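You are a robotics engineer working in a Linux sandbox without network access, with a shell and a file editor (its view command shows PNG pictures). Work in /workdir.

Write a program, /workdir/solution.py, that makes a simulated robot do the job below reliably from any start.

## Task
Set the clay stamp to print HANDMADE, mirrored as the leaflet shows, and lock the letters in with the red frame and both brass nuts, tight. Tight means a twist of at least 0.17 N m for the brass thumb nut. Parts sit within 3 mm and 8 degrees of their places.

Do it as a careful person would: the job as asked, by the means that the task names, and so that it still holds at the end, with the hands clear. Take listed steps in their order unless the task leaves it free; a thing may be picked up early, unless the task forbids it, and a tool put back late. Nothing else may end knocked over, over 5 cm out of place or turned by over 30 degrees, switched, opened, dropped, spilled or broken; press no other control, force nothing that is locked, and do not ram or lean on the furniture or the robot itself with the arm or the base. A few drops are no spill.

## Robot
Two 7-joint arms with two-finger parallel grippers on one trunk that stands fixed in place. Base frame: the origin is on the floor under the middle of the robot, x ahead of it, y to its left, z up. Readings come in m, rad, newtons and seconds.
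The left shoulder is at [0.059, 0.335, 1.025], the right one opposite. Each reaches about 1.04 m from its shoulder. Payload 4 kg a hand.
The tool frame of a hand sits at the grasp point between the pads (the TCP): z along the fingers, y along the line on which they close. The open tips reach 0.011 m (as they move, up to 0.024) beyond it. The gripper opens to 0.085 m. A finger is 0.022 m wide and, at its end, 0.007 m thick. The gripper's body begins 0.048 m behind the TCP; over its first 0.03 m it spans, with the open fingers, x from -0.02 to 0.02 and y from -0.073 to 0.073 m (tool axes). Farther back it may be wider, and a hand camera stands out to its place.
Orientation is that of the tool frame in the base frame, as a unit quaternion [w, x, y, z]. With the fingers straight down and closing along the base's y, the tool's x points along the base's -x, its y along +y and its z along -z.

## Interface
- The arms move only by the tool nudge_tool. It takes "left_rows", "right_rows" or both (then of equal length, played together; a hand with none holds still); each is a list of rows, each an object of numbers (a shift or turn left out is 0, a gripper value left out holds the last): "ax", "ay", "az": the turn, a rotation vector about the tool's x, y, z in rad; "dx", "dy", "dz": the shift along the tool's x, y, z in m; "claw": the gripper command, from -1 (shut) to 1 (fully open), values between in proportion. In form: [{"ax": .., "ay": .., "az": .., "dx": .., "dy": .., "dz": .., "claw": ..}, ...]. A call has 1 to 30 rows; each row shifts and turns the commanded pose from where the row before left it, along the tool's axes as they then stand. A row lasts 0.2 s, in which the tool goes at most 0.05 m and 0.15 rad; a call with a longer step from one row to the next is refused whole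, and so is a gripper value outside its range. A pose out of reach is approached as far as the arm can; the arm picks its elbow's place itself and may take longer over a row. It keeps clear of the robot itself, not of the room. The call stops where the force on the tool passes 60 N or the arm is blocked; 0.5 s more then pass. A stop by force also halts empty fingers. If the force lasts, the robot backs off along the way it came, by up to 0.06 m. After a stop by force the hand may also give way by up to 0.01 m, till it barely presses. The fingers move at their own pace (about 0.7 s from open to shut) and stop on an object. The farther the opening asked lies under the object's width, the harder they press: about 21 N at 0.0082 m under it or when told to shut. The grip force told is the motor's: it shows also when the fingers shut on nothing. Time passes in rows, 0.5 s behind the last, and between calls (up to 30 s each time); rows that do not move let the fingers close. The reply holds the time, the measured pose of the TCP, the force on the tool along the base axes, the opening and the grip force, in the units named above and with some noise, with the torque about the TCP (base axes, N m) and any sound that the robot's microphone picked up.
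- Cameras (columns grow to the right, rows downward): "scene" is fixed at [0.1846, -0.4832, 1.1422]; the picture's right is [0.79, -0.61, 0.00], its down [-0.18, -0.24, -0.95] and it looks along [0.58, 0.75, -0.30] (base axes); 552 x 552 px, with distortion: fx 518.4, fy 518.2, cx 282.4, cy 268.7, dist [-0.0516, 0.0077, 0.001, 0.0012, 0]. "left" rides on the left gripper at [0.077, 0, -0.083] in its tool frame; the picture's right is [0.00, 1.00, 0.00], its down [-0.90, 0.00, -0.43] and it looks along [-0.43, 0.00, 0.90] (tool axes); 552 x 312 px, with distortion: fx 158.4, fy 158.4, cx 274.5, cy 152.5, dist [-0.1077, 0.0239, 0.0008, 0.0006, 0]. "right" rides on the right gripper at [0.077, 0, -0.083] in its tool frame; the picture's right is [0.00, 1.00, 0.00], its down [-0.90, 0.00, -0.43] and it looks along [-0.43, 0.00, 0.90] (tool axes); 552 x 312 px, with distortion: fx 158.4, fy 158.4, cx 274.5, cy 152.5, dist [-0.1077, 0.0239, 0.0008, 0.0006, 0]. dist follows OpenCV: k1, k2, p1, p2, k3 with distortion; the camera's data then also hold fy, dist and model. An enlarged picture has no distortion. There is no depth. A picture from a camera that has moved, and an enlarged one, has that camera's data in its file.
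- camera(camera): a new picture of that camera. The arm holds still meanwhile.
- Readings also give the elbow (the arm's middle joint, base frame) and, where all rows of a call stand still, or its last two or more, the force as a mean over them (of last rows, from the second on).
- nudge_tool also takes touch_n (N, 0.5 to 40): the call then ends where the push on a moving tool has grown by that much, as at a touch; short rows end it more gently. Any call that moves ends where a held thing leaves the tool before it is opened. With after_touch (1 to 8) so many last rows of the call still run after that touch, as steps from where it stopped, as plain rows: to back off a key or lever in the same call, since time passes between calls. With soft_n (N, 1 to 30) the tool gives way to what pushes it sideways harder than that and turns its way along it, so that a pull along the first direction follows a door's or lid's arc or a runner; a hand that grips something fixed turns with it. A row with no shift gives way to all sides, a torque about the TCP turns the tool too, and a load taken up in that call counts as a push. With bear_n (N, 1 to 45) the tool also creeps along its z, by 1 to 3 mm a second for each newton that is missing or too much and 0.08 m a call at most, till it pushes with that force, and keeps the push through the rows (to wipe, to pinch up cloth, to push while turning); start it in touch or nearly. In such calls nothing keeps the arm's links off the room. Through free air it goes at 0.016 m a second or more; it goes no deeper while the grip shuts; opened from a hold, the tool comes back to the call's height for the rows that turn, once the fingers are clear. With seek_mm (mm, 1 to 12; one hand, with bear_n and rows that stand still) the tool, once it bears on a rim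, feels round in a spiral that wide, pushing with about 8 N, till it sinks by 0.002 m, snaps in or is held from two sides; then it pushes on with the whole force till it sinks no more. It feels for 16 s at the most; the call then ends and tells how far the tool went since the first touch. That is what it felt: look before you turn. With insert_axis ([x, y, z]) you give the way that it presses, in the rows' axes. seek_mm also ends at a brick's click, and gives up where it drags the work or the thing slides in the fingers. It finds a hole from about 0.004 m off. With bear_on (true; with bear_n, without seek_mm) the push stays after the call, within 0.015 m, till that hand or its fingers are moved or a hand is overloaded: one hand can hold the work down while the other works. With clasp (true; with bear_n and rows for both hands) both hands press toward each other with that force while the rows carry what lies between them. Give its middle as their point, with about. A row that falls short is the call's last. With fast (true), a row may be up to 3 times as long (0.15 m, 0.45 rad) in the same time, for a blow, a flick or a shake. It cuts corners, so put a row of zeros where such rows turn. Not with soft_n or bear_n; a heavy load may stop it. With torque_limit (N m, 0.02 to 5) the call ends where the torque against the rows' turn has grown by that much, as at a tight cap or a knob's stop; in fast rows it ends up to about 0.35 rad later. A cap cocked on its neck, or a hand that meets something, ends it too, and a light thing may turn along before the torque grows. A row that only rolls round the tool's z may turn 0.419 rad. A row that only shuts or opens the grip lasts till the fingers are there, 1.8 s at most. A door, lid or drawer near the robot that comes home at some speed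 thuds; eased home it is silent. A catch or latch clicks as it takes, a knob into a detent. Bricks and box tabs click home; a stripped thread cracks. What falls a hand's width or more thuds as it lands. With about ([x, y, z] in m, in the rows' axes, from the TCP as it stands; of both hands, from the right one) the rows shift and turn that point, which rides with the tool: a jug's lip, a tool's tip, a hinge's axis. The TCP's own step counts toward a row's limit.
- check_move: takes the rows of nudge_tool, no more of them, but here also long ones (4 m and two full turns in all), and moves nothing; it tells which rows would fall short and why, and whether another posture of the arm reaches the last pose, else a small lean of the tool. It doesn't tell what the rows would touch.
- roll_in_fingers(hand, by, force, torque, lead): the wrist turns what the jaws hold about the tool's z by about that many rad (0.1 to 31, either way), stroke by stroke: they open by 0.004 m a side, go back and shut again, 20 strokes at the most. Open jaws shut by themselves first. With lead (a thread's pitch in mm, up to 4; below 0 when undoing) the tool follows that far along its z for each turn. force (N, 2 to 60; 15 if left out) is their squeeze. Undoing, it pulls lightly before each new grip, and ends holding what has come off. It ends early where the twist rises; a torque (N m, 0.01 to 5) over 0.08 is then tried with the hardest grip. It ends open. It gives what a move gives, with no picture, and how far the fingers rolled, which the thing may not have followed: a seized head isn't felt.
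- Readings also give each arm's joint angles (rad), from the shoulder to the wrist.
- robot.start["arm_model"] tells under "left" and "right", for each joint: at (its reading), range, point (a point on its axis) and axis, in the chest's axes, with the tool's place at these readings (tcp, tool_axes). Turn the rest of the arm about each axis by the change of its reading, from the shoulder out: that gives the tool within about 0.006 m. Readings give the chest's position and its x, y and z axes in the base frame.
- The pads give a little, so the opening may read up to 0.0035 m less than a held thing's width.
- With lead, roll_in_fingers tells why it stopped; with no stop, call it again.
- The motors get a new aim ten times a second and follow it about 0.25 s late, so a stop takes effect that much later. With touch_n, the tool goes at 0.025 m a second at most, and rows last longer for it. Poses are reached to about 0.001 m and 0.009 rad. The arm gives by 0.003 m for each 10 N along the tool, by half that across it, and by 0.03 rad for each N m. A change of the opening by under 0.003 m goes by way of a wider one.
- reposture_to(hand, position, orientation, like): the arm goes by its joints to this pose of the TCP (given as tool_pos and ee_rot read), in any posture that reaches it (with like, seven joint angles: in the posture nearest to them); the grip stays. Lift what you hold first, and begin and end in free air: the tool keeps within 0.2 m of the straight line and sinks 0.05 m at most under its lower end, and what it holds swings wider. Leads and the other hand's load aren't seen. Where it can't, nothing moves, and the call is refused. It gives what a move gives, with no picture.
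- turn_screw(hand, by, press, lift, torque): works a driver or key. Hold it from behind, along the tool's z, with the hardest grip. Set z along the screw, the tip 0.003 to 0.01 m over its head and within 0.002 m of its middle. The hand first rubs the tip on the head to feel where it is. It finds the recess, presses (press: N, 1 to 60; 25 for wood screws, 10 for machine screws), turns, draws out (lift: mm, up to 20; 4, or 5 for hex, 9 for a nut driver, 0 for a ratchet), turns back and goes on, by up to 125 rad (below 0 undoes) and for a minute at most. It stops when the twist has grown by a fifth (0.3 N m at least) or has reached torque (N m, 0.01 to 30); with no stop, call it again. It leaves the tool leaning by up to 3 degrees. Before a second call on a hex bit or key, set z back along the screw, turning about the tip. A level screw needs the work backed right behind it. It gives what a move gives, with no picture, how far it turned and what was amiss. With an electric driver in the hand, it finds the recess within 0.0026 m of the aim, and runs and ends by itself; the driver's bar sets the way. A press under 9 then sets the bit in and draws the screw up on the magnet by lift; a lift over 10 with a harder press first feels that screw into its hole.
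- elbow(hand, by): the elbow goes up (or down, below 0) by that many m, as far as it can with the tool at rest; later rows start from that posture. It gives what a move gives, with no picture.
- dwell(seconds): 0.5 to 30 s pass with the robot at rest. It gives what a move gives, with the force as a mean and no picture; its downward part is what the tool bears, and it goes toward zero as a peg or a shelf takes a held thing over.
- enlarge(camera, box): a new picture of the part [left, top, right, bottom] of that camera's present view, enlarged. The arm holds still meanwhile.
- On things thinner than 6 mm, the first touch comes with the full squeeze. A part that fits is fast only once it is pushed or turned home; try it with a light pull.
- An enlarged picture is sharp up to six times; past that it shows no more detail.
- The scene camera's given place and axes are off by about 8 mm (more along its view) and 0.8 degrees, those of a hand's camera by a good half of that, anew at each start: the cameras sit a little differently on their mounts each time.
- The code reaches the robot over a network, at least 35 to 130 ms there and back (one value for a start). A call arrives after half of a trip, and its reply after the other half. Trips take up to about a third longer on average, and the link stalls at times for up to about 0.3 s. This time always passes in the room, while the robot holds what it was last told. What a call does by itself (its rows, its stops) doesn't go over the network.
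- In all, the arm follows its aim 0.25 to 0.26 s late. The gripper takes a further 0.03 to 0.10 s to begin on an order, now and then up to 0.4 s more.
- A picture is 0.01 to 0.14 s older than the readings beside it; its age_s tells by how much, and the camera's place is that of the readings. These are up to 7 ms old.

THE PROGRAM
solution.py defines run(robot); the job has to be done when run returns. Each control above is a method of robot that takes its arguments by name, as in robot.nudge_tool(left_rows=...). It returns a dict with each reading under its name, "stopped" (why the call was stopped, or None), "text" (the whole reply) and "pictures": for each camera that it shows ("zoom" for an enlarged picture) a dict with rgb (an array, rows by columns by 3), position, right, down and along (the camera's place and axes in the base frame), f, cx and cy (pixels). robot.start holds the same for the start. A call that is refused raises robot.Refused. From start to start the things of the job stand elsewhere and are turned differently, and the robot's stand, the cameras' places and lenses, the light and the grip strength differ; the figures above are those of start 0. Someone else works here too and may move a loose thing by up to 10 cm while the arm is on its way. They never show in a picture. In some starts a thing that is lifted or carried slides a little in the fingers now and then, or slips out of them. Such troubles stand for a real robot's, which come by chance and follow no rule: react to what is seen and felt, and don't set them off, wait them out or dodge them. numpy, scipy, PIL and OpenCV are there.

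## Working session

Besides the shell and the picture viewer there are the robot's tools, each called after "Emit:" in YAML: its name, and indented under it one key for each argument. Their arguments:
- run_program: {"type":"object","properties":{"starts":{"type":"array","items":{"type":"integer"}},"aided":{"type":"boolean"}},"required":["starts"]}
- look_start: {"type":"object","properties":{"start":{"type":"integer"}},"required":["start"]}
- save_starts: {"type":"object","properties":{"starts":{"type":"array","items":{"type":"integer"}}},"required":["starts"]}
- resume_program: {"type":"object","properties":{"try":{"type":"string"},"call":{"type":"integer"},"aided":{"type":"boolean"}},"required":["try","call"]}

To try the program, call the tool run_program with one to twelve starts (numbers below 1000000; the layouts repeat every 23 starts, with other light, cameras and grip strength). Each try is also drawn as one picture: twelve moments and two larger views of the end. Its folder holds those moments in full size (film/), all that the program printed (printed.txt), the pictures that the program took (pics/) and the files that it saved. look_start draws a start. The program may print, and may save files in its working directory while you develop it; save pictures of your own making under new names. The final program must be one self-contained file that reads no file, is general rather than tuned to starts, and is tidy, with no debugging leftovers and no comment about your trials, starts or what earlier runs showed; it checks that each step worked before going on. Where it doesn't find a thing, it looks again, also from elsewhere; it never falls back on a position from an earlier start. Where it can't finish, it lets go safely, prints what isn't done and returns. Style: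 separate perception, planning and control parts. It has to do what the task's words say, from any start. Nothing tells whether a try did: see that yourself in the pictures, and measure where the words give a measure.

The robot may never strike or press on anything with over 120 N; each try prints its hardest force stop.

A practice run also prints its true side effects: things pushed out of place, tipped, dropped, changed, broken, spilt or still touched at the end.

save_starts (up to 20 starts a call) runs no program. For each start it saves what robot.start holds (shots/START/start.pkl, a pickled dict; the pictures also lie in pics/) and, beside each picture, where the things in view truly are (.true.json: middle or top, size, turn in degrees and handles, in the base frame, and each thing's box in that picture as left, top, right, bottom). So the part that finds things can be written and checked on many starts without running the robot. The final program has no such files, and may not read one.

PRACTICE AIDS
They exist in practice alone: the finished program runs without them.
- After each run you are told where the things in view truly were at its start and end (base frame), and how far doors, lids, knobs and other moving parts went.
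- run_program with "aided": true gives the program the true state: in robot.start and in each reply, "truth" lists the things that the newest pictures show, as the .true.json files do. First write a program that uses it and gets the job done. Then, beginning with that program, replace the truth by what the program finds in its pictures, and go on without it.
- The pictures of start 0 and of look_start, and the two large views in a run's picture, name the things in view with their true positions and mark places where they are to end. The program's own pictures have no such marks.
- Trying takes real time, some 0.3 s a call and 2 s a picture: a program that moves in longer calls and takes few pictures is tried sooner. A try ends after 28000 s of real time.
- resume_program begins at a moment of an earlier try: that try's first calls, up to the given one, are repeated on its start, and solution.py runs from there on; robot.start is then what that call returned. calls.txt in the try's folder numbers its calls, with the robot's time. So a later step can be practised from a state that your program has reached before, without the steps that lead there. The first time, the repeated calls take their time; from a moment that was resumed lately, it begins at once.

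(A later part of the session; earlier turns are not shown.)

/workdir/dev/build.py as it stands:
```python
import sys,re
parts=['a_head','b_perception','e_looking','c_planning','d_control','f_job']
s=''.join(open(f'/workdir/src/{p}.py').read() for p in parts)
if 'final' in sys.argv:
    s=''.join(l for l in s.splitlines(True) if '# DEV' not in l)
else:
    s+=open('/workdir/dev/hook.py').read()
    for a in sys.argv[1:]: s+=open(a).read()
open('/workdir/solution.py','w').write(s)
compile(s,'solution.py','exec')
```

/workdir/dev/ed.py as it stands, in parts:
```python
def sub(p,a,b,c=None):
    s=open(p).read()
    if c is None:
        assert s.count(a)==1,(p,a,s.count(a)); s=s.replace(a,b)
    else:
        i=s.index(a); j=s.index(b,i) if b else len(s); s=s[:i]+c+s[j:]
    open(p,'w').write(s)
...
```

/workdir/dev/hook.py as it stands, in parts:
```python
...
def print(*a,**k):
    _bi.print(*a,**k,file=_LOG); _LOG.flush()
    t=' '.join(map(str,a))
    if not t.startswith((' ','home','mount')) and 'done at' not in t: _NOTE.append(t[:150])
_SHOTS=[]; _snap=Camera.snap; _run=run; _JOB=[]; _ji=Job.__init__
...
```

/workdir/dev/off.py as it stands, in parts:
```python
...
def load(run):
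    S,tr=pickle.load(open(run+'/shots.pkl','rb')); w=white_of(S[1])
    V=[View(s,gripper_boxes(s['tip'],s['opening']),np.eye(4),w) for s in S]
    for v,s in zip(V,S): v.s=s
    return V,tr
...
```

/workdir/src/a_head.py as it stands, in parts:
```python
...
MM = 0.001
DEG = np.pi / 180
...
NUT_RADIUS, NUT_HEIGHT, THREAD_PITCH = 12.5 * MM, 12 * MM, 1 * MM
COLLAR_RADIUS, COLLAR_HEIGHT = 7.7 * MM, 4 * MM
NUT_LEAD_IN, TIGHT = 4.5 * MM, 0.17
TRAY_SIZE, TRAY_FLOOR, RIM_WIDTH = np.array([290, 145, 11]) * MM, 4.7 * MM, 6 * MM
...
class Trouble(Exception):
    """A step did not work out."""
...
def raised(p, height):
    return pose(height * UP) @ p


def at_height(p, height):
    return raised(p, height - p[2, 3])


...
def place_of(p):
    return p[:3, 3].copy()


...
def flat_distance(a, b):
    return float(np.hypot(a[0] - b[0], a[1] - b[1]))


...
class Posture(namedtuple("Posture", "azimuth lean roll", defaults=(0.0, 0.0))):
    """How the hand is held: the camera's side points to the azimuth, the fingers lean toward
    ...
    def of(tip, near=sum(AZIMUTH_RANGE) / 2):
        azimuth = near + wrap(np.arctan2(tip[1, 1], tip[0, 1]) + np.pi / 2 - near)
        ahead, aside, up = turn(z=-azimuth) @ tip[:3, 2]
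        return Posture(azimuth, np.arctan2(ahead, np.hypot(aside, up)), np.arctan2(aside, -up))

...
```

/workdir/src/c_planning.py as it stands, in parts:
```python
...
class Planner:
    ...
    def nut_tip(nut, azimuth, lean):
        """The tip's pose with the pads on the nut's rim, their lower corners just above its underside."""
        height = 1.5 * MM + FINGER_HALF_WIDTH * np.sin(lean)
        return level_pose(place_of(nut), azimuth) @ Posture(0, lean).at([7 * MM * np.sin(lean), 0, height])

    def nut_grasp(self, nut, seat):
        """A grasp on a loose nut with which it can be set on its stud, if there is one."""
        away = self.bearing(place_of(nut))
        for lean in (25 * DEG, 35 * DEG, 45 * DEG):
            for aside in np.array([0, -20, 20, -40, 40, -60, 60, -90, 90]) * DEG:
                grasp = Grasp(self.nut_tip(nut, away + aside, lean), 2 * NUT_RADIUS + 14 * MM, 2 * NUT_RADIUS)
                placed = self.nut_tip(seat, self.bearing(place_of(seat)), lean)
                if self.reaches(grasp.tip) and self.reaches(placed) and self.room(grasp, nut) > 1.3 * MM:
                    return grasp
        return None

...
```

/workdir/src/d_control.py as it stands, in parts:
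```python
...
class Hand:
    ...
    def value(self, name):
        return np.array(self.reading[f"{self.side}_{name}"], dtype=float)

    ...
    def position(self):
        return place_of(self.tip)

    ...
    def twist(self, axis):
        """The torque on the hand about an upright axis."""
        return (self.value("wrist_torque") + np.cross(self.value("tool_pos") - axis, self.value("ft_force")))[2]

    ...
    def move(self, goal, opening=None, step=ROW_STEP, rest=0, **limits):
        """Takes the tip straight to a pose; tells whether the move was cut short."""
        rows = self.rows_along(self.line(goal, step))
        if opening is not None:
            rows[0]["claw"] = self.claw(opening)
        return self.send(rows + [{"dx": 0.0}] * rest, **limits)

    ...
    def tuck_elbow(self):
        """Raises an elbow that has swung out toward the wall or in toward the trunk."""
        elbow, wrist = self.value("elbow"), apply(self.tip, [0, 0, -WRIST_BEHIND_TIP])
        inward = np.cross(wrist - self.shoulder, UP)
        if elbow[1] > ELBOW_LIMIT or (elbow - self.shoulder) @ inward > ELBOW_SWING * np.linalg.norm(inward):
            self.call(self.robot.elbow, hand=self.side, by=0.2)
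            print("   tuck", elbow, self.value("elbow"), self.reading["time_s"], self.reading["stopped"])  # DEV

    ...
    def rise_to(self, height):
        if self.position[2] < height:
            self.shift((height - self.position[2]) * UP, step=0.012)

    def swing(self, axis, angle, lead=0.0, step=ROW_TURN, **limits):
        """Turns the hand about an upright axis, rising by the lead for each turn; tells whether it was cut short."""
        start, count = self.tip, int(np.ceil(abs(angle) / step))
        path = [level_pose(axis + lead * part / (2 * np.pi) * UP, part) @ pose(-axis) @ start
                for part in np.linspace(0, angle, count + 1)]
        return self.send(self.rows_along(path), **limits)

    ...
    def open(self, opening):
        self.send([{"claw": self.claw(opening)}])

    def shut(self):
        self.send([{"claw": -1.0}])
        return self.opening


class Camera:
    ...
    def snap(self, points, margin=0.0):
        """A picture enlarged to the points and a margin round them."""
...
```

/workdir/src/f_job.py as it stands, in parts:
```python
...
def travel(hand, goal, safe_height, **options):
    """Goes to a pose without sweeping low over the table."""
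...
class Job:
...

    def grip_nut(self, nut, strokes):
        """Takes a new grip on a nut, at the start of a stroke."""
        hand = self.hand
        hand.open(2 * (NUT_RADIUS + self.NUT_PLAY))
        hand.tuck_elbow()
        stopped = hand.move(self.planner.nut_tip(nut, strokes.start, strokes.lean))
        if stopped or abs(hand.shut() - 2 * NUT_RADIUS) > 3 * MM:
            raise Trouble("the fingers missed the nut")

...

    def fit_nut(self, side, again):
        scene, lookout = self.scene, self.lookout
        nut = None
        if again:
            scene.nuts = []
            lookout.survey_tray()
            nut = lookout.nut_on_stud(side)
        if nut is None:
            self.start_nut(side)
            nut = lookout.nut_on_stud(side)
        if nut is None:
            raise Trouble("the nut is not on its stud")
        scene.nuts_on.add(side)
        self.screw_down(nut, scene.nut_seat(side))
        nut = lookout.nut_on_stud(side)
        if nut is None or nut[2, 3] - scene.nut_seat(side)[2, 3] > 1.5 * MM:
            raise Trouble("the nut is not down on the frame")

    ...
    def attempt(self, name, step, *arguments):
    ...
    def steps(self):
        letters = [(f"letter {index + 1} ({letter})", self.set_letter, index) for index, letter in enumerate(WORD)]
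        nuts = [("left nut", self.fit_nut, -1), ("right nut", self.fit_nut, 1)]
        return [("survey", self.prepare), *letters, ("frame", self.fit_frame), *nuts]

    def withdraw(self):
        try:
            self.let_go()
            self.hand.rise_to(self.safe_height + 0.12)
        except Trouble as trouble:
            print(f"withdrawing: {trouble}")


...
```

```bash
cd /workdir && grep -l roll_in_fingers -r dev src* runs/*/*.py 2>/dev/null | head; ls dev; ls runs | tail -30; grep -h "strokes\|twists\|resisted" runs/032*/log.txt | head -90
```

```text
dev/curve2.py
runs/009_start0/solution.py
runs/035_start40/solution.py
runs/036_start40/solution.py
_tail.py
base.py
build.py
calib1.py
calib2.py
calib3.py
cases.pkl
collect.py
curve.py
curve2.py
curve3.py
ed.py
endtest.py
endtest_r.py
hook.py
inj.py
kin.py
look1.py
look2.py
m0.npy
m1.npy
m2.npy
mont.py
off.py
postest.py
reach.py
res.py
sh.py
t1.py
t10.py
t11.py
t12.py
t13.py
t14.py
t15.py
t16.py
t17.py
t18.py
t19.py
t2.py
t20.py
t21.py
t22.py
t23.py
t24.py
t25.py
t26.py
t27.py
t28.py
t29.py
t3.py
t30.py
t31.pkl
t31.py
t32.pkl
t32.py
t4.py
t5.py
t6.py
t7.py
t8.py
t9.py
x1.py
x2.py
x3.py
030_start22
030_start4
030_start6
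030_start7
030_start8
031_start11
031_start12
031_start13
031_start16
031_start19
031_start2
031_start20
031_start4
032_start32
032_start33
032_start34
032_start35
032_start36
032_start37
032_start38
032_start39
032_start40
032_start41
032_start42
032_start43
033_start33
034_start33
035_start40
036_start40
037_start40
  strokes [   0.  131. -169.]
  resisted 7 44 0.0
  twists [0.04 0.1  0.01 0.1  0.14 0.08 0.07 0.2  0.18 0.25 0.27 0.31] 33.9
  strokes [ 25.  35. -85.]
  resisted 17 103 0.0
  twists [ 0.13  0.09 -0.    0.1   0.17  0.26  0.32  0.28] 33.6
  strokes [   0.  133. -167.]
  resisted 6 23 0.4
  twists NOT [0.06 0.04 0.02 0.04 0.02 0.02 0.02 0.02 0.03 0.01 0.   0.05] 20.6
  resisted 7 269 0.0
  twists [0.1  0.11 0.2  0.21 0.18 0.27] 20.1
  strokes [ 15.  36. -84.]
  resisted 17 109 0.0
  twists [ 0.07  0.09 -0.02  0.06 -0.06 -0.06  0.19  0.2   0.14  0.23  0.16  0.08  0.15  0.08  0.1   0.04 -0.04  0.04  0.14  0.23  0.16] 20.7
  strokes [   0.  131. -169.]
  resisted 7 15 0.6
  twists [0.02 0.03 0.06 0.1  0.11 0.08 0.06 0.06 0.09 0.11 0.18 0.15 0.17 0.24 0.19 0.22 0.17 0.17 0.12 0.1  0.07 0.06 0.09 0.12 0.26 0.24 0.22 0.14] 25.0
  strokes [ 10.  29. -81.]
  resisted 19 42 0.0
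  twists [ 0.04  0.08  0.05  0.16 -0.    0.18  0.15  0.14  0.15  0.1   0.07  0.    0.17  0.2   0.22  0.22  0.2   0.18  0.11  0.07  0.11 -0.    0.    0.07  0.15  0.22  0.14  0.2 ] 24.4
  strokes [   0.  131. -169.]
  resisted 7 43 0.0
  twists [0.08 0.14 0.22 0.14 0.14 0.12 0.02 0.17 0.24 0.28] 35.0
  strokes [ 15.  34. -86.]
  resisted 17 108 0.0
  twists [0.07 0.18 0.18 0.18 0.21 0.2  0.16 0.14 0.11 0.1  0.2  0.29] 34.8
  strokes [   0.  133. -167.]
  resisted 6 278 0.0
  twists [-0.02 -0.01  0.02  0.06  0.06  0.03  0.06  0.04  0.06  0.13  0.08  0.1   0.09  0.04  0.08  0.08  0.08  0.05  0.03  0.09  0.12  0.16  0.13  0.21  0.27  0.39] 38.3
  strokes [ 15.  31. -79.]
  resisted 19 43 0.0
  twists [0.1  0.14 0.16 0.3  0.2  0.38] 37.6
  strokes [   0.  133. -172.]
  resisted 7 2 0.1
  twists [0.02 0.05 0.04 0.05 0.08 0.11 0.08 0.15 0.17 0.22 0.26 0.18 0.2  0.19 0.15 0.1  0.07 0.09 0.05 0.13 0.21 0.36] 24.0
  strokes [ 15.  27. -83.]
  resisted 19 48 0.1
  twists [0.07 0.08 0.06 0.06 0.05 0.05 0.18 0.14 0.17 0.22 0.3 ] 24.0
  strokes [   0.  132. -168.]
  resisted 7 7 0.0
  twists [0.01 0.06 0.06 0.06 0.08 0.07 0.03 0.08 0.1  0.05 0.1  0.12 0.15 0.21 0.2  0.26 0.31] 29.5
  strokes [ 15.  30. -80.]
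  resisted 19 45 0.0
  twists [0.1  0.11 0.14 0.1  0.1  0.08 0.04 0.12 0.18 0.18 0.2  0.1  0.3 ] 28.9
  strokes [   0.  132. -168.]
  resisted 7 15 0.0
  twists [0.07 0.14 0.07 0.08 0.03 0.06 0.12 0.14 0.17 0.23 0.25 0.29] 32.8
  strokes [ 10.  30. -80.]
  resisted 19 48 0.1
  twists [0.12 0.14 0.15 0.18 0.22 0.33] 32.7
  strokes [   0.  130. -170.]
  resisted 6 43 0.7
  twists NOT [ 0.04  0.05  0.02  0.02 -0.   -0.01  0.03  0.05  0.02 -0.03 -0.01  0.07] 20.1
  resisted 7 155 0.3
  twists NOT [ 0.01 -0.01  0.03  0.    0.03  0.   -0.02 -0.    0.03 -0.   -0.   -0.03] 19.6
  resisted 8 38 0.2
  twists [-0.    0.    0.04  0.01  0.01  0.04 -0.01  0.05  0.08  0.08  0.16  0.18  0.21  0.18  0.23  0.28] 19.7
  strokes [ 10.  33. -87.]
  resisted 15 99 0.2
  twists NOT [ 0.01  0.04  0.03  0.04 -0.02 -0.02 -0.01  0.02  0.01 -0.01 -0.03 -0.02] 19.6
  resisted 17 41 0.0
  twists NOT [ 0.03  0.02  0.    0.    0.04 -0.01  0.07  0.01  0.01 -0.01  0.01  0.03] 20.4
  resisted 18 18 0.0
  twists [0.07 0.11 0.09 0.06 0.01 0.08 0.08 0.06 0.1  0.16 0.15 0.3  0.22 0.15 0.16 0.13 0.14 0.12 0.06 0.02 0.08 0.13 0.23 0.17 0.17 0.14] 19.5
  strokes [   0.  134. -171.]
  resisted 7 16 0.0
  twists [0.09 0.11 0.13 0.12 0.1  0.1  0.05 0.09 0.18 0.22 0.24 0.24 0.24 0.21 0.17 0.1  0.1  0.14 0.12 0.08 0.2  0.26 0.3 ] 27.1
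  strokes [ 15.  28. -82.]
  resisted 19 63 0.0
  twists [ 0.09  0.11  0.15  0.16  0.21  0.16  0.25  0.12  0.19  0.16  0.2   0.13  0.03  0.07 -0.    0.15  0.28] 27.1
  strokes [   0.  131. -169.]
  resisted 6 274 0.2
  twists NOT [-0.    0.05 -0.01  0.03  0.02  0.01  0.04  0.06  0.02  0.01 -0.01  0.03] 44.5
  resisted 7 14 0.1
  twists [0.11 0.1  0.17 0.14 0.2  0.3  0.18 0.34] 44.9
  strokes [  5.  29. -81.]
  resisted 16 13 0.3
  twists NOT [ 0.05 -0.   -0.03  0.03  0.02  0.02  0.   -0.    0.04  0.05  0.01  0.02] 44.9
  resisted 20 8 0.0
  twists [0.07 0.13 0.15 0.24 0.3  0.29] 44.9
  strokes [   0.  133. -172.]
  resisted 6 305 0.0
  twists [0.06 0.07 0.11 0.15 0.06 0.17 0.21 0.27 0.32] 42.6
  strokes [ 15.  31. -89.]
  resisted 17 102 0.3
  twists [0.09 0.13 0.09 0.13 0.11 0.13 0.2  0.17 0.34 0.26 0.23 0.27] 42.8
```

```bash
cd /workdir && cat dev/curve2.py; echo ------; cat dev/curve3.py; echo -----; cat runs/035_start40/log.txt | tail -40; echo ----; cat runs/036_start40/log.txt | tail -40; echo; cat runs/037_start40/log.txt | tail -40; cat dev/res.py
```

```text
def truth(seat):
    job.camera.snap(place_of(seat),0.16)
    t=_SHOTS[-1]['truth']; t=t if isinstance(t,list) else t.get('things')
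    n=min((x for x in t if 'nut' in x['name']),key=lambda t:flat_distance(t['centre'],place_of(seat)))
    h=[x for x in t if 'holder' in x['name']]
    return n['yaw']-h[0]['yaw'],h[0]['yaw'],np.round(n['centre'],4)
def approach(side):
    hand.open(.036); hand.rise_to(job.safe_height)
    job.lookout.find_stud(side); seat=scene.nut_seat(side); strokes=job.planner.strokes(seat); ax=place_of(seat)
    tip=job.planner.nut_tip(seat,strokes.start,strokes.lean)
    travel(hand,at_height(tip,job.safe_height),job.safe_height,opening=.036); hand.move(tip,step=5*MM,touch_n=4)
    print('  side',side,np.degrees(strokes),truth(seat))
    return seat,strokes,ax
for side in (-1,1):
    seat,strokes,ax=approach(side)
    for i in range(9):
        job.grip_nut(seat,strokes._replace(start=strokes.start-(i%3)*35*DEG)); st=hand.swing(ax,-45*DEG,0,torque_limit=0.28); print('  exp stroke',hand.reading['time_s'],st,round(hand.twist(ax),2),truth(seat),hand.value('ft_force'))
    seat,strokes,ax=approach(side)
    job.grip_nut(seat,strokes)
    for i in range(25):
        hand.swing(ax,-2*DEG,0,1*DEG)
        if hand.twist(ax)>0.17: break
    for i in range(2):
        hand.call(robot.dwell,seconds=15); print('  exp dwell',hand.reading['time_s'],truth(seat),hand.twist(ax))
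    if strokes.lean==0:
        hand.open(.036); hand.move(job.planner.nut_tip(seat,0,0))
        for i in range(1):
            hand.call(robot.roll_in_fingers,hand='left',by=3,force=60,torque=0.4,lead=1); print('  exp roll',hand.reading['time_s'],truth(seat),hand.reading['stopped'],hand.reading['text'][:300].replace('\n',' ; '))
    seat,strokes,ax=approach(side)
    for i in range(4):
        job.grip_nut(seat,strokes._replace(start=max(strokes.end,strokes.start-130*DEG))); hand.swing(ax,20*DEG,THREAD_PITCH); print('  exp loosen',truth(seat))
    seat,strokes,ax=approach(side)
    job.grip_nut(seat,strokes)
    for i in range(30):
        hand.swing(ax,-3*DEG,THREAD_PITCH,1.5*DEG); print('  curve',round(Posture.of(hand.tip).azimuth/DEG,1),round(hand.twist(ax),2),truth(seat)[0])
    hand.open(.036); hand.rise_to(job.safe_height)
hand.rise_to(0.95)
------
def truth(seat):
    job.camera.snap(place_of(seat),0.16)
    t=_SHOTS[-1]['truth']; t=t if isinstance(t,list) else t.get('things')
    n=min((x for x in t if 'nut' in x['name']),key=lambda t:flat_distance(t['centre'],place_of(seat)))
    h=[x for x in t if 'holder' in x['name']]
    return n['yaw']-h[0]['yaw'],h[0]['yaw'],np.round(n['centre'],4)
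for side,az,dz,lean in [(-1,130,0,0),(-1,75,0,0),(-1,20,0,0),(-1,-60,0,0),(-1,75,3,0),(-1,75,-1,0),(-1,20,0,12),(1,20,0,10),(1,-45,0,10),(1,20,3,10),(1,20,-1,10),(1,-5,0,25),(1,-5,0,5)]:
    hand.open(.036); hand.rise_to(job.safe_height)
    job.lookout.find_stud(side); seat=scene.nut_seat(side); ax=place_of(seat)
    tip=raised(job.planner.nut_tip(seat,az*DEG,lean*DEG),dz*MM)
    travel(hand,at_height(tip,job.safe_height),job.safe_height,opening=.036); hand.move(tip,step=5*MM,touch_n=4); hand.settle(tip,tries=4); hand.shut()
    t0=truth(seat); tw=[]; F=[]; W=[]
    for i in range(20):
        hand.swing(ax,-3*DEG,0,1.5*DEG); tw.append(hand.twist(ax)); F.append(hand.tip[:3,:3].T@hand.value('ft_force')); W.append(hand.opening)
    print('  exp',side,az,dz,lean,t0[0],'->',truth(seat)[0],'mean',np.mean(tw).round(3),'F',np.mean(F,0).round(1),'w',np.mean(W).round(4),'z',(1e3*(hand.position[2]-seat[2,3])).round(1),hand.value('grip_force'),(100*np.array(tw)).round().astype(int))
hand.open(.036); hand.rise_to(0.95)
-----
   [0 find_stud 1100.8]
  end [ 0.1 -0.3  0. ] -93.29 0.84 64
   [1 truth 1110.2]
  side -1 [   0.          130.34082335 -169.65917665] (14.0, -93.0, array([0.736, 0.219, 0.764]))
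   [2 truth 1117.0]
  exp stroke 1117.0 (10.0, -94.0, array([0.739, 0.22 , 0.764])) [-0.9 -1.2  0.1]
   [3 truth 1127.4]
  exp stroke 1127.4 (7.0, -96.0, array([0.735, 0.217, 0.764])) [ 0.4  3.3 -0.5]
   [4 truth 1137.8]
  exp stroke 1137.8 (5.0, -95.0, array([0.73 , 0.219, 0.764])) [ 0.9 -4.   0.5]
   [5 truth 1146.2]
  exp short 1146.2 (4.0, -95.0, array([0.732, 0.219, 0.764])) [-0.8 -2.6  0.2]
   [6 truth 1151.3]
  exp short 1151.3 (5.0, -96.0, array([0.733, 0.219, 0.764])) [-1.4 -3.2  0.1]
   [7 truth 1156.6]
  exp short 1156.6 (4.0, -96.0, array([0.734, 0.22 , 0.764])) [ 0.3 -0.6 -1.3]
   [8 truth 1161.8]
  exp short 1161.8 (4.0, -96.0, array([0.735, 0.22 , 0.764])) [ 2.7  0.  -0.2]
   [9 truth 1168.2]
  exp fast 1168.2 (3.0, -100.0, array([0.748, 0.221, 0.764])) [-1.5 -2.6  0.3]
   [10 truth 1177.3]
  exp fast 1177.3 (3.0, -102.0, array([0.755, 0.222, 0.764])) [-0.8 -0.2  0.3]
   [11 truth 1190.8]
  exp slow 1190.8 (3.0, -98.0, array([0.752, 0.246, 0.764])) [-0.8  0.8 -0.2]
Traceback (most recent call last):
  File "solution.py", line 2077, in run
    try: _main(robot)
         ~~~~~^^^^^^^
  File "solution.py", line 2109, in _main
    job.grip_nut(seat,strokes); hand.swing(ax,-60*DEG,0,0.5*DEG); print('  exp slow',hand.reading['time_s'],truth(seat),hand.value('ft_force'))
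    ~~~~~~~~~~~~^^^^^^^^^^^^^^
  File "solution.py", line 1925, in grip_nut
    raise Trouble("the fingers missed the nut")
<run_path>.Trouble: the fingers missed the nut

----
   [87 truth 1526.7]
  curve 5.3 0.08 -20.0
   [88 truth 1527.8]
  curve 1.8 0.09 -20.0
   [89 truth 1529.0]
  curve -1.0 0.04 -20.0
   [90 truth 1530.2]
  curve -4.0 0.03 -20.0
   [91 truth 1531.4]
  curve -6.8 0.14 -20.0
   [92 truth 1532.6]
  curve -9.7 0.24 -21.0
   [93 truth 1533.7]
  curve -12.5 0.19 -21.0
   [94 truth 1534.9]
  curve -15.8 0.16 -21.0
   [95 truth 1536.0]
  curve -19.0 0.17 -21.0
   [96 truth 1537.2]
  curve -22.0 0.16 -21.0
   [97 truth 1538.3]
  curve -24.9 0.14 -21.0
   [98 truth 1539.5]
  curve -28.1 0.12 -21.0
   [99 truth 1540.7]
  curve -31.1 0.02 -21.0
   [100 truth 1541.8]
  curve -34.0 0.01 -21.0
   [101 truth 1542.9]
  curve -37.0 0.12 -21.0
   [102 truth 1544.1]
  curve -39.8 0.23 -21.0
   [103 truth 1545.2]
  curve -42.8 0.21 -21.0
   [104 truth 1546.4]
  curve -45.7 0.17 -22.0
   [105 truth 1547.5]
  curve -48.9 0.17 -22.0
   [106 truth 1548.8]
  curve -52.2 0.11 -22.0

  end [-0.1 -0.9  0. ] -93.3 0.84 64
   [16 truth 1300.1]
   [17 truth 1320.9]
  exp -1 75 -1 0 7.0 -> 7.0 mean 0.254 F [-0.2  0.9 -1.2] w 0.0245 z 0.9 19.2 [27 34 25 25 20 16 16 25 31 38 28 42 18 29 20 23 12 23 19 36]
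   [18 find_stud 1325.5]
  end [-0. -1.  0.] -93.17 0.84 64
   [19 truth 1332.8]
   [20 truth 1353.8]
  exp -1 20 0 12 7.0 -> 6.0 mean 0.119 F [1.5 2.8 0.2] w 0.0246 z 4.0 20.3 [17 22 18 20 15  6 13  7  6  6 20 23 18 12 10  7 13  3  3 -2]
   [21 find_stud 1359.9]
  end [-0.4  0.5  0. ] -93.05 0.83 58
   [22 truth 1370.3]
   [23 truth 1391.0]
  exp 1 20 0 10 -14.0 -> -17.0 mean 0.119 F [ 1.   3.2 -0.1] w 0.0245 z 2.7 20.1 [17 15 11  7  8  2  5 13 24 17 14 13 15  8  6 -3  5 21 21 21]
   [24 find_stud 1396.0]
  end [-0.5 -0.4  0. ] -93.21 0.82 56
   [25 truth 1403.2]
   [26 truth 1425.0]
  exp 1 -45 0 10 -17.0 -> -19.0 mean 0.121 F [-0.2 -0.2  0.1] w 0.0247 z 3.7 20.1 [12 13 11  2  4  8 18 25 15 17 13  8 11  5  5  3 19 20 14 18]
   [27 find_stud 1433.3]
  end [ 0.1 -0.7  0. ] -93.42 0.82 56
   tuck [0.3032 0.0494 1.2208] [0.3363 0.1089 1.2551] 1436.7 None
   [28 truth 1445.2]
   [29 truth 1466.1]
  exp 1 20 3 10 -19.0 -> -19.0 mean 0.109 F [ 1.2  2.9 -0.5] w 0.0247 z 6.7 20.1 [15 18 14 16  9 10  5 -6 13 21 14 17 16 15  8  6  7  0 10 14]
   [30 find_stud 1470.3]
  end [-0.2 -1.3  0. ] -93.73 0.83 57
   [31 truth 1481.2]
   [32 truth 1502.4]
  exp 1 20 -1 10 -19.0 -> -20.0 mean 0.128 F [-0.6  1.5 -2.1] w 0.0246 z 2.7 20.0 [22 22 13 14 12  3  8  3  7 22 27 20 21 18 12  7  4  3  2 17]
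   [33 find_stud 1506.8]
  end [-0.4 -0.3  0. ] -93.81 0.83 58
   [34 truth 1514.7]
   [35 truth 1535.4]
  exp 1 -5 0 25 -20.0 -> -21.0 mean 0.101 F [ 0.7  0.4 -0.1] w 0.0246 z 6.1 19.6 [ 1 13 24 18 17  8  8  6  5 -6 11 17 20 15  6 12 14  6 11 -3]
   [36 find_stud 1540.8]
  end [ 0.  -0.2  0. ] -93.89 0.82 56
   [37 truth 1548.4]
   [38 truth 1570.6]
  exp 1 -5 0 5 -21.0 -> -23.0 mean 0.141 F [0.5 1.8 0. ] w 0.0246 z 2.9 19.8 [ 7 18 29 19 16 15 15 10  6  9  2 16 23 23 14 20 14 13  8  7]
"""usage: res.py run state_name 'code'  -> builds solution.py resuming from the state; prints call number"""
import sys,pickle,base64,subprocess,re
run,name,code=sys.argv[1:4]
S=pickle.load(open(f'/workdir/runs/{run}/states.pkl','rb'))
st=[s for s in S if s[0].startswith(name)][-1 if name=='end' else 0]
calls=[l.split() for l in open(f'/workdir/runs/{run}/calls.txt')]
n=[int(c[0]) for c in calls if float(c[1])<=st[1]+0.01][-1]
while n<len(calls) and calls[n][3]=='enlarge': n+=1
tail=f'''
def _main(robot):
    import base64
    global STOP_AT_TROUBLE
    if 'left' not in robot.start.get('pictures',{{}}): robot.start.setdefault('pictures',{{}})['left']=robot.camera(camera='left')['pictures']['left']
    job=Job(robot); scene=job.scene; hand=job.hand; lookout=job.lookout; planner=job.planner; camera=job.camera
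    d,camera.mounts,camera.mount_error,camera.white=_pk.loads(base64.b64decode({base64.b64encode(st[2])!r}))
    scene.__dict__.update(d); scene.blocks=[Block(*b) for b in scene.blocks]
'''+''.join('    '+l+'\n' for l in (open(code).read() if code.endswith('.py') else code).split('\n'))
open('/workdir/dev/_tail.py','w').write(tail)
subprocess.run(['python3','/workdir/dev/build.py','/workdir/dev/_tail.py'],check=True)
print('call',n,'of',len(calls),st[:2])
```

```bash
cd /workdir && grep -h "exp\|side" runs/036_start40/log.txt | cut -c1-420; grep -h "exp" runs/037_start40/log.txt | head -7
```

```text
  side -1 [   0.          130.33115813 -169.66884187] (14.0, -93.0, array([0.736, 0.219, 0.764]))
  exp stroke 1115.5 True -0.14 (15.0, -93.0, array([0.735, 0.219, 0.764])) [-2.3  0.6 -0.6]
  exp stroke 1121.9 False 0.2 (15.0, -93.0, array([0.734, 0.219, 0.764])) [ 0.9 -0.8  0.3]
  exp stroke 1126.1 True -0.22 (14.0, -93.0, array([0.733, 0.219, 0.764])) [0.4 1.4 0. ]
  exp stroke 1132.0 True -0.24 (14.0, -93.0, array([0.733, 0.219, 0.764])) [-0.7  0.1 -0.3]
  exp stroke 1137.0 True -0.31 (15.0, -93.0, array([0.735, 0.219, 0.764])) [-2.6 -0.5 -0.9]
  exp stroke 1142.0 True -0.17 (14.0, -93.0, array([0.733, 0.22 , 0.764])) [0.  0.2 0.4]
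  exp stroke 1149.6 False 0.12 (14.0, -93.0, array([0.734, 0.22 , 0.764])) [-0.1  1.2  0.1]
  exp stroke 1154.1 True -0.21 (14.0, -93.0, array([0.734, 0.22 , 0.764])) [-1.1  0.8  0. ]
  exp stroke 1159.3 True -0.25 (15.0, -93.0, array([0.733, 0.22 , 0.764])) [0.  0.4 0.3]
  side -1 [   0.          130.35309982 -169.64690018] (14.0, -92.0, array([0.731, 0.22 , 0.764]))
  exp dwell 1204.5 (13.0, -92.0, array([0.731, 0.22 , 0.764])) 0.09728611546283167
  exp dwell 1220.2 (13.0, -92.0, array([0.731, 0.22 , 0.764])) 0.10822263980029208
  exp roll 1245.2 (12.0, -91.0, array([0.727, 0.22 , 0.764])) the twist at the wrist rose to the torque asked for time_s: 1245.2 ; left_tool_pos: [0.7303, 0.2196, 0.7825] ; left_ee_rot: [0.0, -0.669, 0.744, 0.0] ; left_ft_force: [-0.3, 0.4, -0.6] ; left_mean force: [0.2, 0.0, -0.17] ; left_wrist_torque: [0.02, 0.02, -0.03] ; left_gripper_width: 0.0375 ; left_grip_force: 0.0 ; left_joint angles: [0.117, 1.154, -0.14, 
  side -1 [   0.          130.26739322 -169.73260678] (12.0, -91.0, array([0.727, 0.22 , 0.764]))
  exp loosen (14.0, -90.0, array([0.726, 0.221, 0.764]))
  exp loosen (34.0, -90.0, array([0.726, 0.221, 0.764]))
  exp loosen (54.0, -90.0, array([0.726, 0.221, 0.765]))
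  exp loosen (74.0, -90.0, array([0.726, 0.221, 0.765]))
  side -1 [   0.         130.3163218 -169.6836782] (74.0, -90.0, array([0.726, 0.221, 0.765]))
  side 1 [ 10.          38.04132609 -91.95867391] (-15.0, -90.0, array([ 0.723, -0.003,  0.764]))
  exp stroke 1354.7 False 0.21 (-18.0, -90.0, array([ 0.723, -0.003,  0.764])) [-0.8 -1.9  0.7]
  exp stroke 1360.7 False 0.14 (-18.0, -90.0, array([ 0.723, -0.003,  0.764])) [ 0.4  1.4 -0.4]
  exp stroke 1366.4 False 0.13 (-18.0, -90.0, array([ 0.723, -0.003,  0.764])) [-1.9 -0.1  2.3]
  exp stroke 1374.8 False 0.17 (-18.0, -91.0, array([ 0.722, -0.003,  0.764])) [-1.5 -2.   0.4]
  exp stroke 1380.6 False 0.14 (-18.0, -91.0, array([ 0.722, -0.003,  0.764])) [-0.8 -1.8  0. ]
  exp stroke 1386.3 False 0.13 (-19.0, -91.0, array([ 0.722, -0.003,  0.764])) [-2.7 -0.1  0.7]
  exp stroke 1395.0 False 0.17 (-19.0, -91.0, array([ 0.722, -0.003,  0.764])) [ 0.4 -2.2 -1. ]
  exp stroke 1400.6 False 0.15 (-19.0, -91.0, array([ 0.722, -0.003,  0.764])) [-1.1 -2.1 -0.3]
  exp stroke 1407.2 False 0.08 (-19.0, -91.0, array([ 0.722, -0.003,  0.764])) [-3.3 -1.9  1.4]
  side 1 [ 10.         37.9715112 -92.0284888] (-19.0, -91.0, array([ 0.722, -0.003,  0.764]))
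  exp dwell 1447.6 (-20.0, -91.0, array([ 0.721, -0.003,  0.764])) 0.04609402343675693
  exp dwell 1463.4 (-20.0, -91.0, array([ 0.721, -0.003,  0.764])) 0.0871537493887771
  side 1 [ 10.          37.99197756 -92.00802244] (-20.0, -91.0, array([ 0.721, -0.003,  0.764]))
  exp loosen (-20.0, -91.0, array([ 0.721, -0.003,  0.764]))
  exp loosen (-20.0, -91.0, array([ 0.72 , -0.003,  0.764]))
  exp loosen (-20.0, -91.0, array([ 0.72 , -0.003,  0.764]))
  exp loosen (-20.0, -91.0, array([ 0.72 , -0.003,  0.764]))
  side 1 [ 10.         37.9011154 -92.0988846] (-20.0, -91.0, array([ 0.72 , -0.003,  0.764]))
  exp -1 130 0 0 14.0 -> 12.0 mean 0.138 F [ 0.8  1.8 -0.3] w 0.0245 z 1.7 19.8 [10  7  6 13 23 22 21 17 12 15  7  8  1  7 15 21 24 21 16 12]
  exp -1 75 0 0 13.0 -> 11.0 mean 0.127 F [ 0.2  1.7 -0.1] w 0.0246 z 2.2 19.6 [13 12 12  9  5  2 19 26 25 14 14 14  9  9  6  0 12 21 16 18]
  exp -1 20 0 0 11.0 -> 9.0 mean 0.111 F [0.6 1.  0.2] w 0.0246 z 2.3 19.6 [13 18 13 10  9  5  3 -6 10 23 19 20 12 13 10 10  9 -6 14 22]
  exp -1 -60 0 0 9.0 -> 8.0 mean 0.197 F [ 0.5 -0.7  1.9] w 0.0244 z 1.0 20.3 [11 15 18 35 27 25 25 21 20 16  9  8 21 26 21 21 23 22 17 14]
  exp -1 75 3 0 8.0 -> 7.0 mean 0.116 F [ 0.4  2.  -0.3] w 0.0245 z 4.1 19.8 [17 17 13 11  7  5  2  9 17 21 23 15 11 12 10  9  2  0 18 14]
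  exp -1 75 -1 0 7.0 -> 7.0 mean 0.254 F [-0.2  0.9 -1.2] w 0.0245 z 0.9 19.2 [27 34 25 25 20 16 16 25 31 38 28 42 18 29 20 23 12 23 19 36]
  exp -1 20 0 12 7.0 -> 6.0 mean 0.119 F [1.5 2.8 0.2] w 0.0246 z 4.0 20.3 [17 22 18 20 15  6 13  7  6  6 20 23 18 12 10  7 13  3  3 -2]
```

```bash
cd /workdir && cp -r src src_ctx8a && cat dev/ed.py && python3 - <<'EOF'
exec(open('dev/ed.py').read())
s=open(J).read()
a=s.index('    def grip_nut(self, nut, strokes):'); b=s.index('    def fit_nut(self, side, again):')
new='''    def grip_nut(self, nut, azimuth, lean):
        """Takes a new grip on a nut that is on its stud."""
        hand = self.hand
        hand.open(2 * (NUT_RADIUS + self.NUT_PLAY))
        hand.tuck_elbow()
        stopped = hand.move(self.planner.turning_tip(nut, azimuth, lean))
        if stopped or abs(hand.shut() - 2 * NUT_RADIUS) > 3 * MM:
            raise Trouble("the fingers missed the nut")

    def edge_on(self, axis):
        """Turns the gripped nut in small steps, for a short stroke or until the twist is ample.
        Returns the greatest twist that it bore, as a mean over three steps."""
        twists = [0.0, 0.0]
        while len(twists) < 20 and sum(twists[-3:]) < 3 * AMPLE_TWIST:
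            self.hand.swing(axis, -3 * DEG, THREAD_PITCH, 1.5 * DEG)
            twists.append(self.hand.twist(axis))
        print("  twists", np.convolve(twists, np.ones(3) / 3).max().round(3), (100 * np.array(twists[2:])).round().astype(int), self.hand.value("grip_force"), round(1e3 * (self.hand.position[2] - axis[2]), 1), self.nut_truth(axis))  # DEV
        return np.convolve(twists, np.ones(3) / 3).max()

    def tighten(self, nut, strokes):
        """Tightens a nut that has resisted; tells whether it is tight, or else still runs freely.

        A weak grip slips before the twist is ample; each new grip then gains a little more."""
        borne = []
        for later in np.array([0, 20, 40, 10, 30, 50, 5, 25]) * DEG:
            self.grip_nut(nut, strokes.start - later, strokes.lean)
            borne.append(self.edge_on(place_of(nut)))
            if borne[-1] < TIGHT / 2:
                return False
            firm = sum(twist > TIGHT for twist in borne)
            if borne[-1] >= AMPLE_TWIST or (firm >= 4 and max(borne) > TIGHT + 0.02):
                return True
        raise Trouble("the fingers slip before the nut is felt to be tight")

    def screw_down(self, nut, seat):
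        """Turns a nut stroke by stroke until it is tight."""
        hand, strokes = self.hand, self.planner.strokes(seat)
        print("  strokes", np.degrees(strokes).round())  # DEV
        tip = self.planner.turning_tip(nut, strokes.start, strokes.lean)
        travel(hand, at_height(tip, self.safe_height), self.safe_height, opening=2 * (NUT_RADIUS + self.NUT_PLAY))
        if hand.move(tip, step=5 * MM, touch_n=4):
            raise Trouble("the fingers met something on the way down")
        sweep = strokes.start - strokes.end
        for _ in range(int(8 * 2 * np.pi / sweep) + 6):
            self.grip_nut(nut, strokes.start, strokes.lean)
            resisted = hand.swing(place_of(nut), -sweep, THREAD_PITCH, torque_limit=0.1)
            turned = strokes.start - Posture.of(hand.tip).azimuth
            nut = at_height(nut, max(nut[2, 3] - turned / (2 * np.pi) * THREAD_PITCH, seat[2, 3]))
            if resisted: print("  resisted", _, round(turned / DEG), round(1e3 * (nut[2, 3] - seat[2, 3]), 1))  # DEV
            if resisted and self.tighten(nut, strokes):
                hand.open(2 * (NUT_RADIUS + self.NUT_PLAY))
                return hand.rise_to(self.safe_height)
        raise Trouble("the nut does not get tight")

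    def nut_truth(self, axis):  # DEV
        if not self.robot.start.get("truth"): return ""  # DEV
        self.camera.snap(axis, 0.16)  # DEV
        t = _SHOTS[-1]['truth']; t = t if isinstance(t, list) else t.get('things')  # DEV
        n = min((x for x in t if 'nut' in x['name']), key=lambda t: flat_distance(t['centre'], axis))  # DEV
        h = [x for x in t if 'holder' in x['name']]  # DEV
        return n['yaw'] - h[0]['yaw'], h[0]['yaw'], np.round(n['centre'], 4)  # DEV

'''
open(J,'w').write(s[:a]+new+s[b:])
sub(H,'NUT_LEAD_IN, TIGHT = 4.5 * MM, 0.17','NUT_LEAD_IN, TIGHT, AMPLE_TWIST = 4.5 * MM, 0.17, 0.24')
sub(C,'''    def nut_grasp(self, nut, seat):''','''    def turning_tip(self, nut, azimuth, lean):
        """The same, but higher, so that no drag of the fingers on the frame is taken for the nut's twist."""
        return raised(self.nut_tip(nut, azimuth, lean), 2 * MM)

    def nut_grasp(self, nut, seat):''')
EOF
cat dev/hook.py; grep -n "done at" runs/032_start40/log.txt runs/032_start33/log.txt | tail -30; python3 - <<'EOF'
import pickle
for s in pickle.load(open('/workdir/runs/032_start40/states.pkl','rb')): print(s[:2])
EOF
```

```text
def sub(p,a,b,c=None):
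    s=open(p).read()
    if c is None:
        assert s.count(a)==1,(p,a,s.count(a)); s=s.replace(a,b)
    else:
        i=s.index(a); j=s.index(b,i) if b else len(s); s=s[:i]+c+s[j:]
    open(p,'w').write(s)
H,P,C,D,L,J=[f'/workdir/src/{n}.py' for n in 'a_head b_perception c_planning d_control e_looking f_job'.split()]

import pickle as _pk, traceback as _tb, builtins as _bi, inspect as _ins
_LOG=open('log.txt','w'); _NOTE=[]
def print(*a,**k):
    _bi.print(*a,**k,file=_LOG); _LOG.flush()
    t=' '.join(map(str,a))
    if not t.startswith((' ','home','mount')) and 'done at' not in t: _NOTE.append(t[:150])
_SHOTS=[]; _snap=Camera.snap; _run=run; _JOB=[]; _ji=Job.__init__
def _snap2(self,*a,**k):
    rob=self.robot
    class W:
        def enlarge(s,**kw):
            r=rob.enlarge(**kw); s.r=r; return r
    self.robot=w=W()
    try: v=_snap(self,*a,**k)
    finally: self.robot=rob
    z=dict(w.r['pictures']['zoom']); z['rgb']=cv2.imencode('.png',z['rgb'])[1]
    tag=_ins.currentframe().f_back.f_code.co_name
    _bi.print(f"   [{len(_SHOTS)} {tag} {self.hand.reading['time_s']}]",file=_LOG)
    _SHOTS.append(dict(z,tag=tag,tip=self.hand.tip,opening=self.hand.opening,t=self.hand.reading['time_s'],error=self.mount_error,white=self.white,truth=w.r.get('truth')))
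    return v
Camera.snap=_snap2
def _ji2(self,robot): _ji(self,robot); _JOB.append(self)
Job.__init__=_ji2
_STATES=[]; _att=Job.attempt
def _state(self,name):
    _STATES.append((name,self.hand.reading['time_s'],_pk.dumps((self.scene.__dict__|{'blocks':[tuple(b) for b in self.scene.blocks]},self.camera.mounts,self.camera.mount_error,self.camera.white))))
def _att2(self,name,*a):
    _state(self,name); return _att(self,name,*a)
Job.attempt=_att2
_send=Hand.send; _EL=[0,0]
def _send2(self,rows,**k):
    r=_send(self,rows,**k)
    if self.side=='left': _EL.append(self.value('elbow')[1])
    return r
Hand.send=_send2
def _main(robot): _run(robot)
def run(robot):
    np.set_printoptions(suppress=True,linewidth=200)
    try: _main(robot)
    except Exception: print(_tb.format_exc()); _NOTE.append(_tb.format_exc()[-200:])
    if _JOB: _state(_JOB[0],'end')
    _pk.dump(_SHOTS,open('shots.pkl','wb')); _pk.dump(_STATES,open('states.pkl','wb'))
    _bi.print(' | '.join(_NOTE[-8:]),'elbow',max(_EL[5:]+[0]))
runs/032_start40/log.txt:20:survey: done at 74 s
runs/032_start40/log.txt:33:letter 1 (H): done at 112 s
runs/032_start40/log.txt:47:letter 2 (A): done at 146 s
runs/032_start40/log.txt:61:letter 3 (N): done at 181 s
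runs/032_start40/log.txt:75:letter 4 (D): done at 231 s
runs/032_start40/log.txt:88:letter 5 (M): done at 263 s
runs/032_start40/log.txt:102:letter 6 (A): done at 301 s
runs/032_start40/log.txt:117:letter 7 (D): done at 356 s
runs/032_start40/log.txt:131:letter 8 (E): done at 394 s
runs/032_start40/log.txt:155:frame: done at 484 s
runs/032_start40/log.txt:185:left nut: done at 763 s
runs/032_start40/log.txt:219:right nut: done at 1093 s
runs/032_start33/log.txt:22:survey: done at 78 s
runs/032_start33/log.txt:35:letter 1 (H): done at 115 s
runs/032_start33/log.txt:48:letter 2 (A): done at 145 s
runs/032_start33/log.txt:62:letter 3 (N): done at 178 s
runs/032_start33/log.txt:76:letter 4 (D): done at 228 s
runs/032_start33/log.txt:91:letter 5 (M): done at 261 s
runs/032_start33/log.txt:106:letter 6 (A): done at 299 s
runs/032_start33/log.txt:122:letter 7 (D): done at 347 s
runs/032_start33/log.txt:135:letter 8 (E): done at 380 s
runs/032_start33/log.txt:158:frame: done at 478 s
runs/032_start33/log.txt:187:left nut: done at 726 s
runs/032_start33/log.txt:216:right nut: done at 1004 s
('survey', 0.0)
('letter 1 (H)', 74.4)
('letter 2 (A)', 112.3)
('letter 3 (N)', 145.5)
('letter 4 (D)', 181.4)
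('letter 5 (M)', 231.1)
('letter 6 (A)', 262.9)
('letter 7 (D)', 301.4)
('letter 8 (E)', 356.5)
('frame', 394.5)
('left nut', 483.6)
('right nut', 762.8)
('end', 1097.8)
```

```bash
cd /workdir && cat > dev/nuts.py <<'EOF'
STOP_AT_TROUBLE=False
for st in job.steps()[-2:]: job.attempt(*st)
job.withdraw()
EOF
python3 dev/res.py 032_start40 "left nut" dev/nuts.py
```

```text
call 373 of 727 ('left nut', 483.6)
```

Emit:
resume_program:
  try: "032_start40"
  call: 373
  aided: true

```text
start 40: the program ran to its end; ended at 1198 s after 436 calls; force stops 0; side effects: none; picture: runs/038_start40/film.png
truly, at the start (base frame, m): type holder middle [0.734, 0.106, 0.755], turned -94.0 degrees; letter h block middle [0.568, 0.096, 0.76], turned -83.0 degrees; letter a block middle [0.564, 0.146, 0.76], turned -90.0 degrees; letter n block middle [0.62, 0.2, 0.76], turned -84.0 degrees; letter d block middle [0.575, -0.004, 0.76], turned 98.0 degrees; letter m block middle [0.631, 0.05, 0.76], turned -88.0 degrees; letter a block middle [0.635, 0.001, 0.76], turned -81.0 degrees; letter d block middle [0.624, 0.15, 0.76], turned 91.0 degrees; letter e block middle [0.571, 0.046, 0.76], turned -89.0 degrees; clamp frame middle [0.834, 0.052, 0.756], turned -83.0 degrees; brass thumb nut middle [0.649, 0.295, 0.746], turned -62.0 degrees; brass thumb nut middle [0.722, -0.13, 0.746], turned -84.0 degrees; letter t block middle [0.56, 0.196, 0.76], turned -91.0 degrees; letter k block middle [0.627, 0.1, 0.76], turned -82.0 degrees; type tray middle [0.597, 0.098, 0.745], turned -86.0 degrees; brush carton middle [0.64, -0.218, 0.749], turned -2.0 degrees
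truly, at the end (base frame, m): type holder middle [0.732, 0.107, 0.755], turned -94.0 degrees; letter h block middle [0.728, 0.041, 0.763], turned -94.0 degrees; letter a block middle [0.735, 0.136, 0.763], turned -95.0 degrees; letter n block middle [0.73, 0.079, 0.763], turned -94.0 degrees; letter d block middle [0.731, 0.097, 0.763], turned -94.0 degrees; letter m block middle [0.733, 0.117, 0.763], turned -94.0 degrees; letter a block middle [0.729, 0.06, 0.763], turned -94.0 degrees; letter d block middle [0.736, 0.155, 0.763], turned -95.0 degrees; letter e block middle [0.738, 0.174, 0.763], turned -94.0 degrees; clamp frame middle [0.732, 0.108, 0.756], turned -94.0 degrees; brass thumb nut middle [0.724, -0.004, 0.764], turned -110.0 degrees; brass thumb nut middle [0.741, 0.219, 0.764], turned -85.0 degrees; letter k block middle [0.627, 0.1, 0.76], turned -82.0 degrees; type tray middle [0.597, 0.098, 0.745], turned -86.0 degrees; letter t block middle [0.56, 0.196, 0.76], turned -91.0 degrees; frame rest middle [0.834, 0.052, 0.747], turned -84.0 degrees
truly, parts that move: brown mailer left inner wall turns from 90 (shut) to 0 (open) degrees: 0 at the start, 0 to 0 on the way, 0 at the end
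 elbow 0.4346
```

```bash
cd /workdir && grep -h "strokes\|twists\|resisted\|nut:" runs/038*/log.txt; python3 dev/res.py 032_start33 "left nut" dev/nuts.py
```

```text
  strokes [   0.  130. -170.]
  resisted 7 29 0.0
  twists 0.213 [13 14 12 20 24 20 14 17 14  6  0 10  2  7  9 20 15 14] 20.2 4.4 (15.0, -94.0, array([0.741, 0.218, 0.764]))
  twists 0.176 [17 15 12  5  7  6  2 13 17 20 16 13 16 12  6 10  0  5] 19.9 3.3 (13.0, -94.0, array([0.741, 0.218, 0.764]))
  twists 0.203 [ 2 12 20 22 19 11  5  4  1  1  1 13 13 23 12 17 12  9] 19.6 3.5 (11.0, -94.0, array([0.742, 0.218, 0.764]))
  twists 0.201 [ 4  6 13 20 19 17 17 15 11  8  7  4 10 20 17 24 14  8] 20.0 3.0 (10.0, -94.0, array([0.741, 0.218, 0.764]))
left nut: done at 808 s
  strokes [ 10.  33. -87.]
  resisted 17 111 0.2
  twists 0.182 [ 9 12 13 16  6  2  2  4  9 16 20 19 16  4 15 14 12  4] 20.4 5.7 (-10.0, -94.0, array([ 0.725, -0.005,  0.764]))
  twists 0.178 [ 5  3  3 10 14 19  7 20  9  7  8 10 -1  3 19 15 19 19] 19.4 5.3 (-13.0, -94.0, array([ 0.725, -0.005,  0.764]))
  twists 0.194 [21 10 13  9  8  7 -3  8 15 21 20 17 15 11  6  8  4  2] 19.4 4.1 (-14.0, -94.0, array([ 0.725, -0.005,  0.764]))
  twists 0.209 [19 15 14 16  9  7  1  4 12 23 19 20 14 16  9  9  2  4] 19.4 6.8 (-16.0, -94.0, array([ 0.724, -0.004,  0.764]))
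right nut: done at 1193 s
call 370 of 636 ('left nut', 478.5)
```

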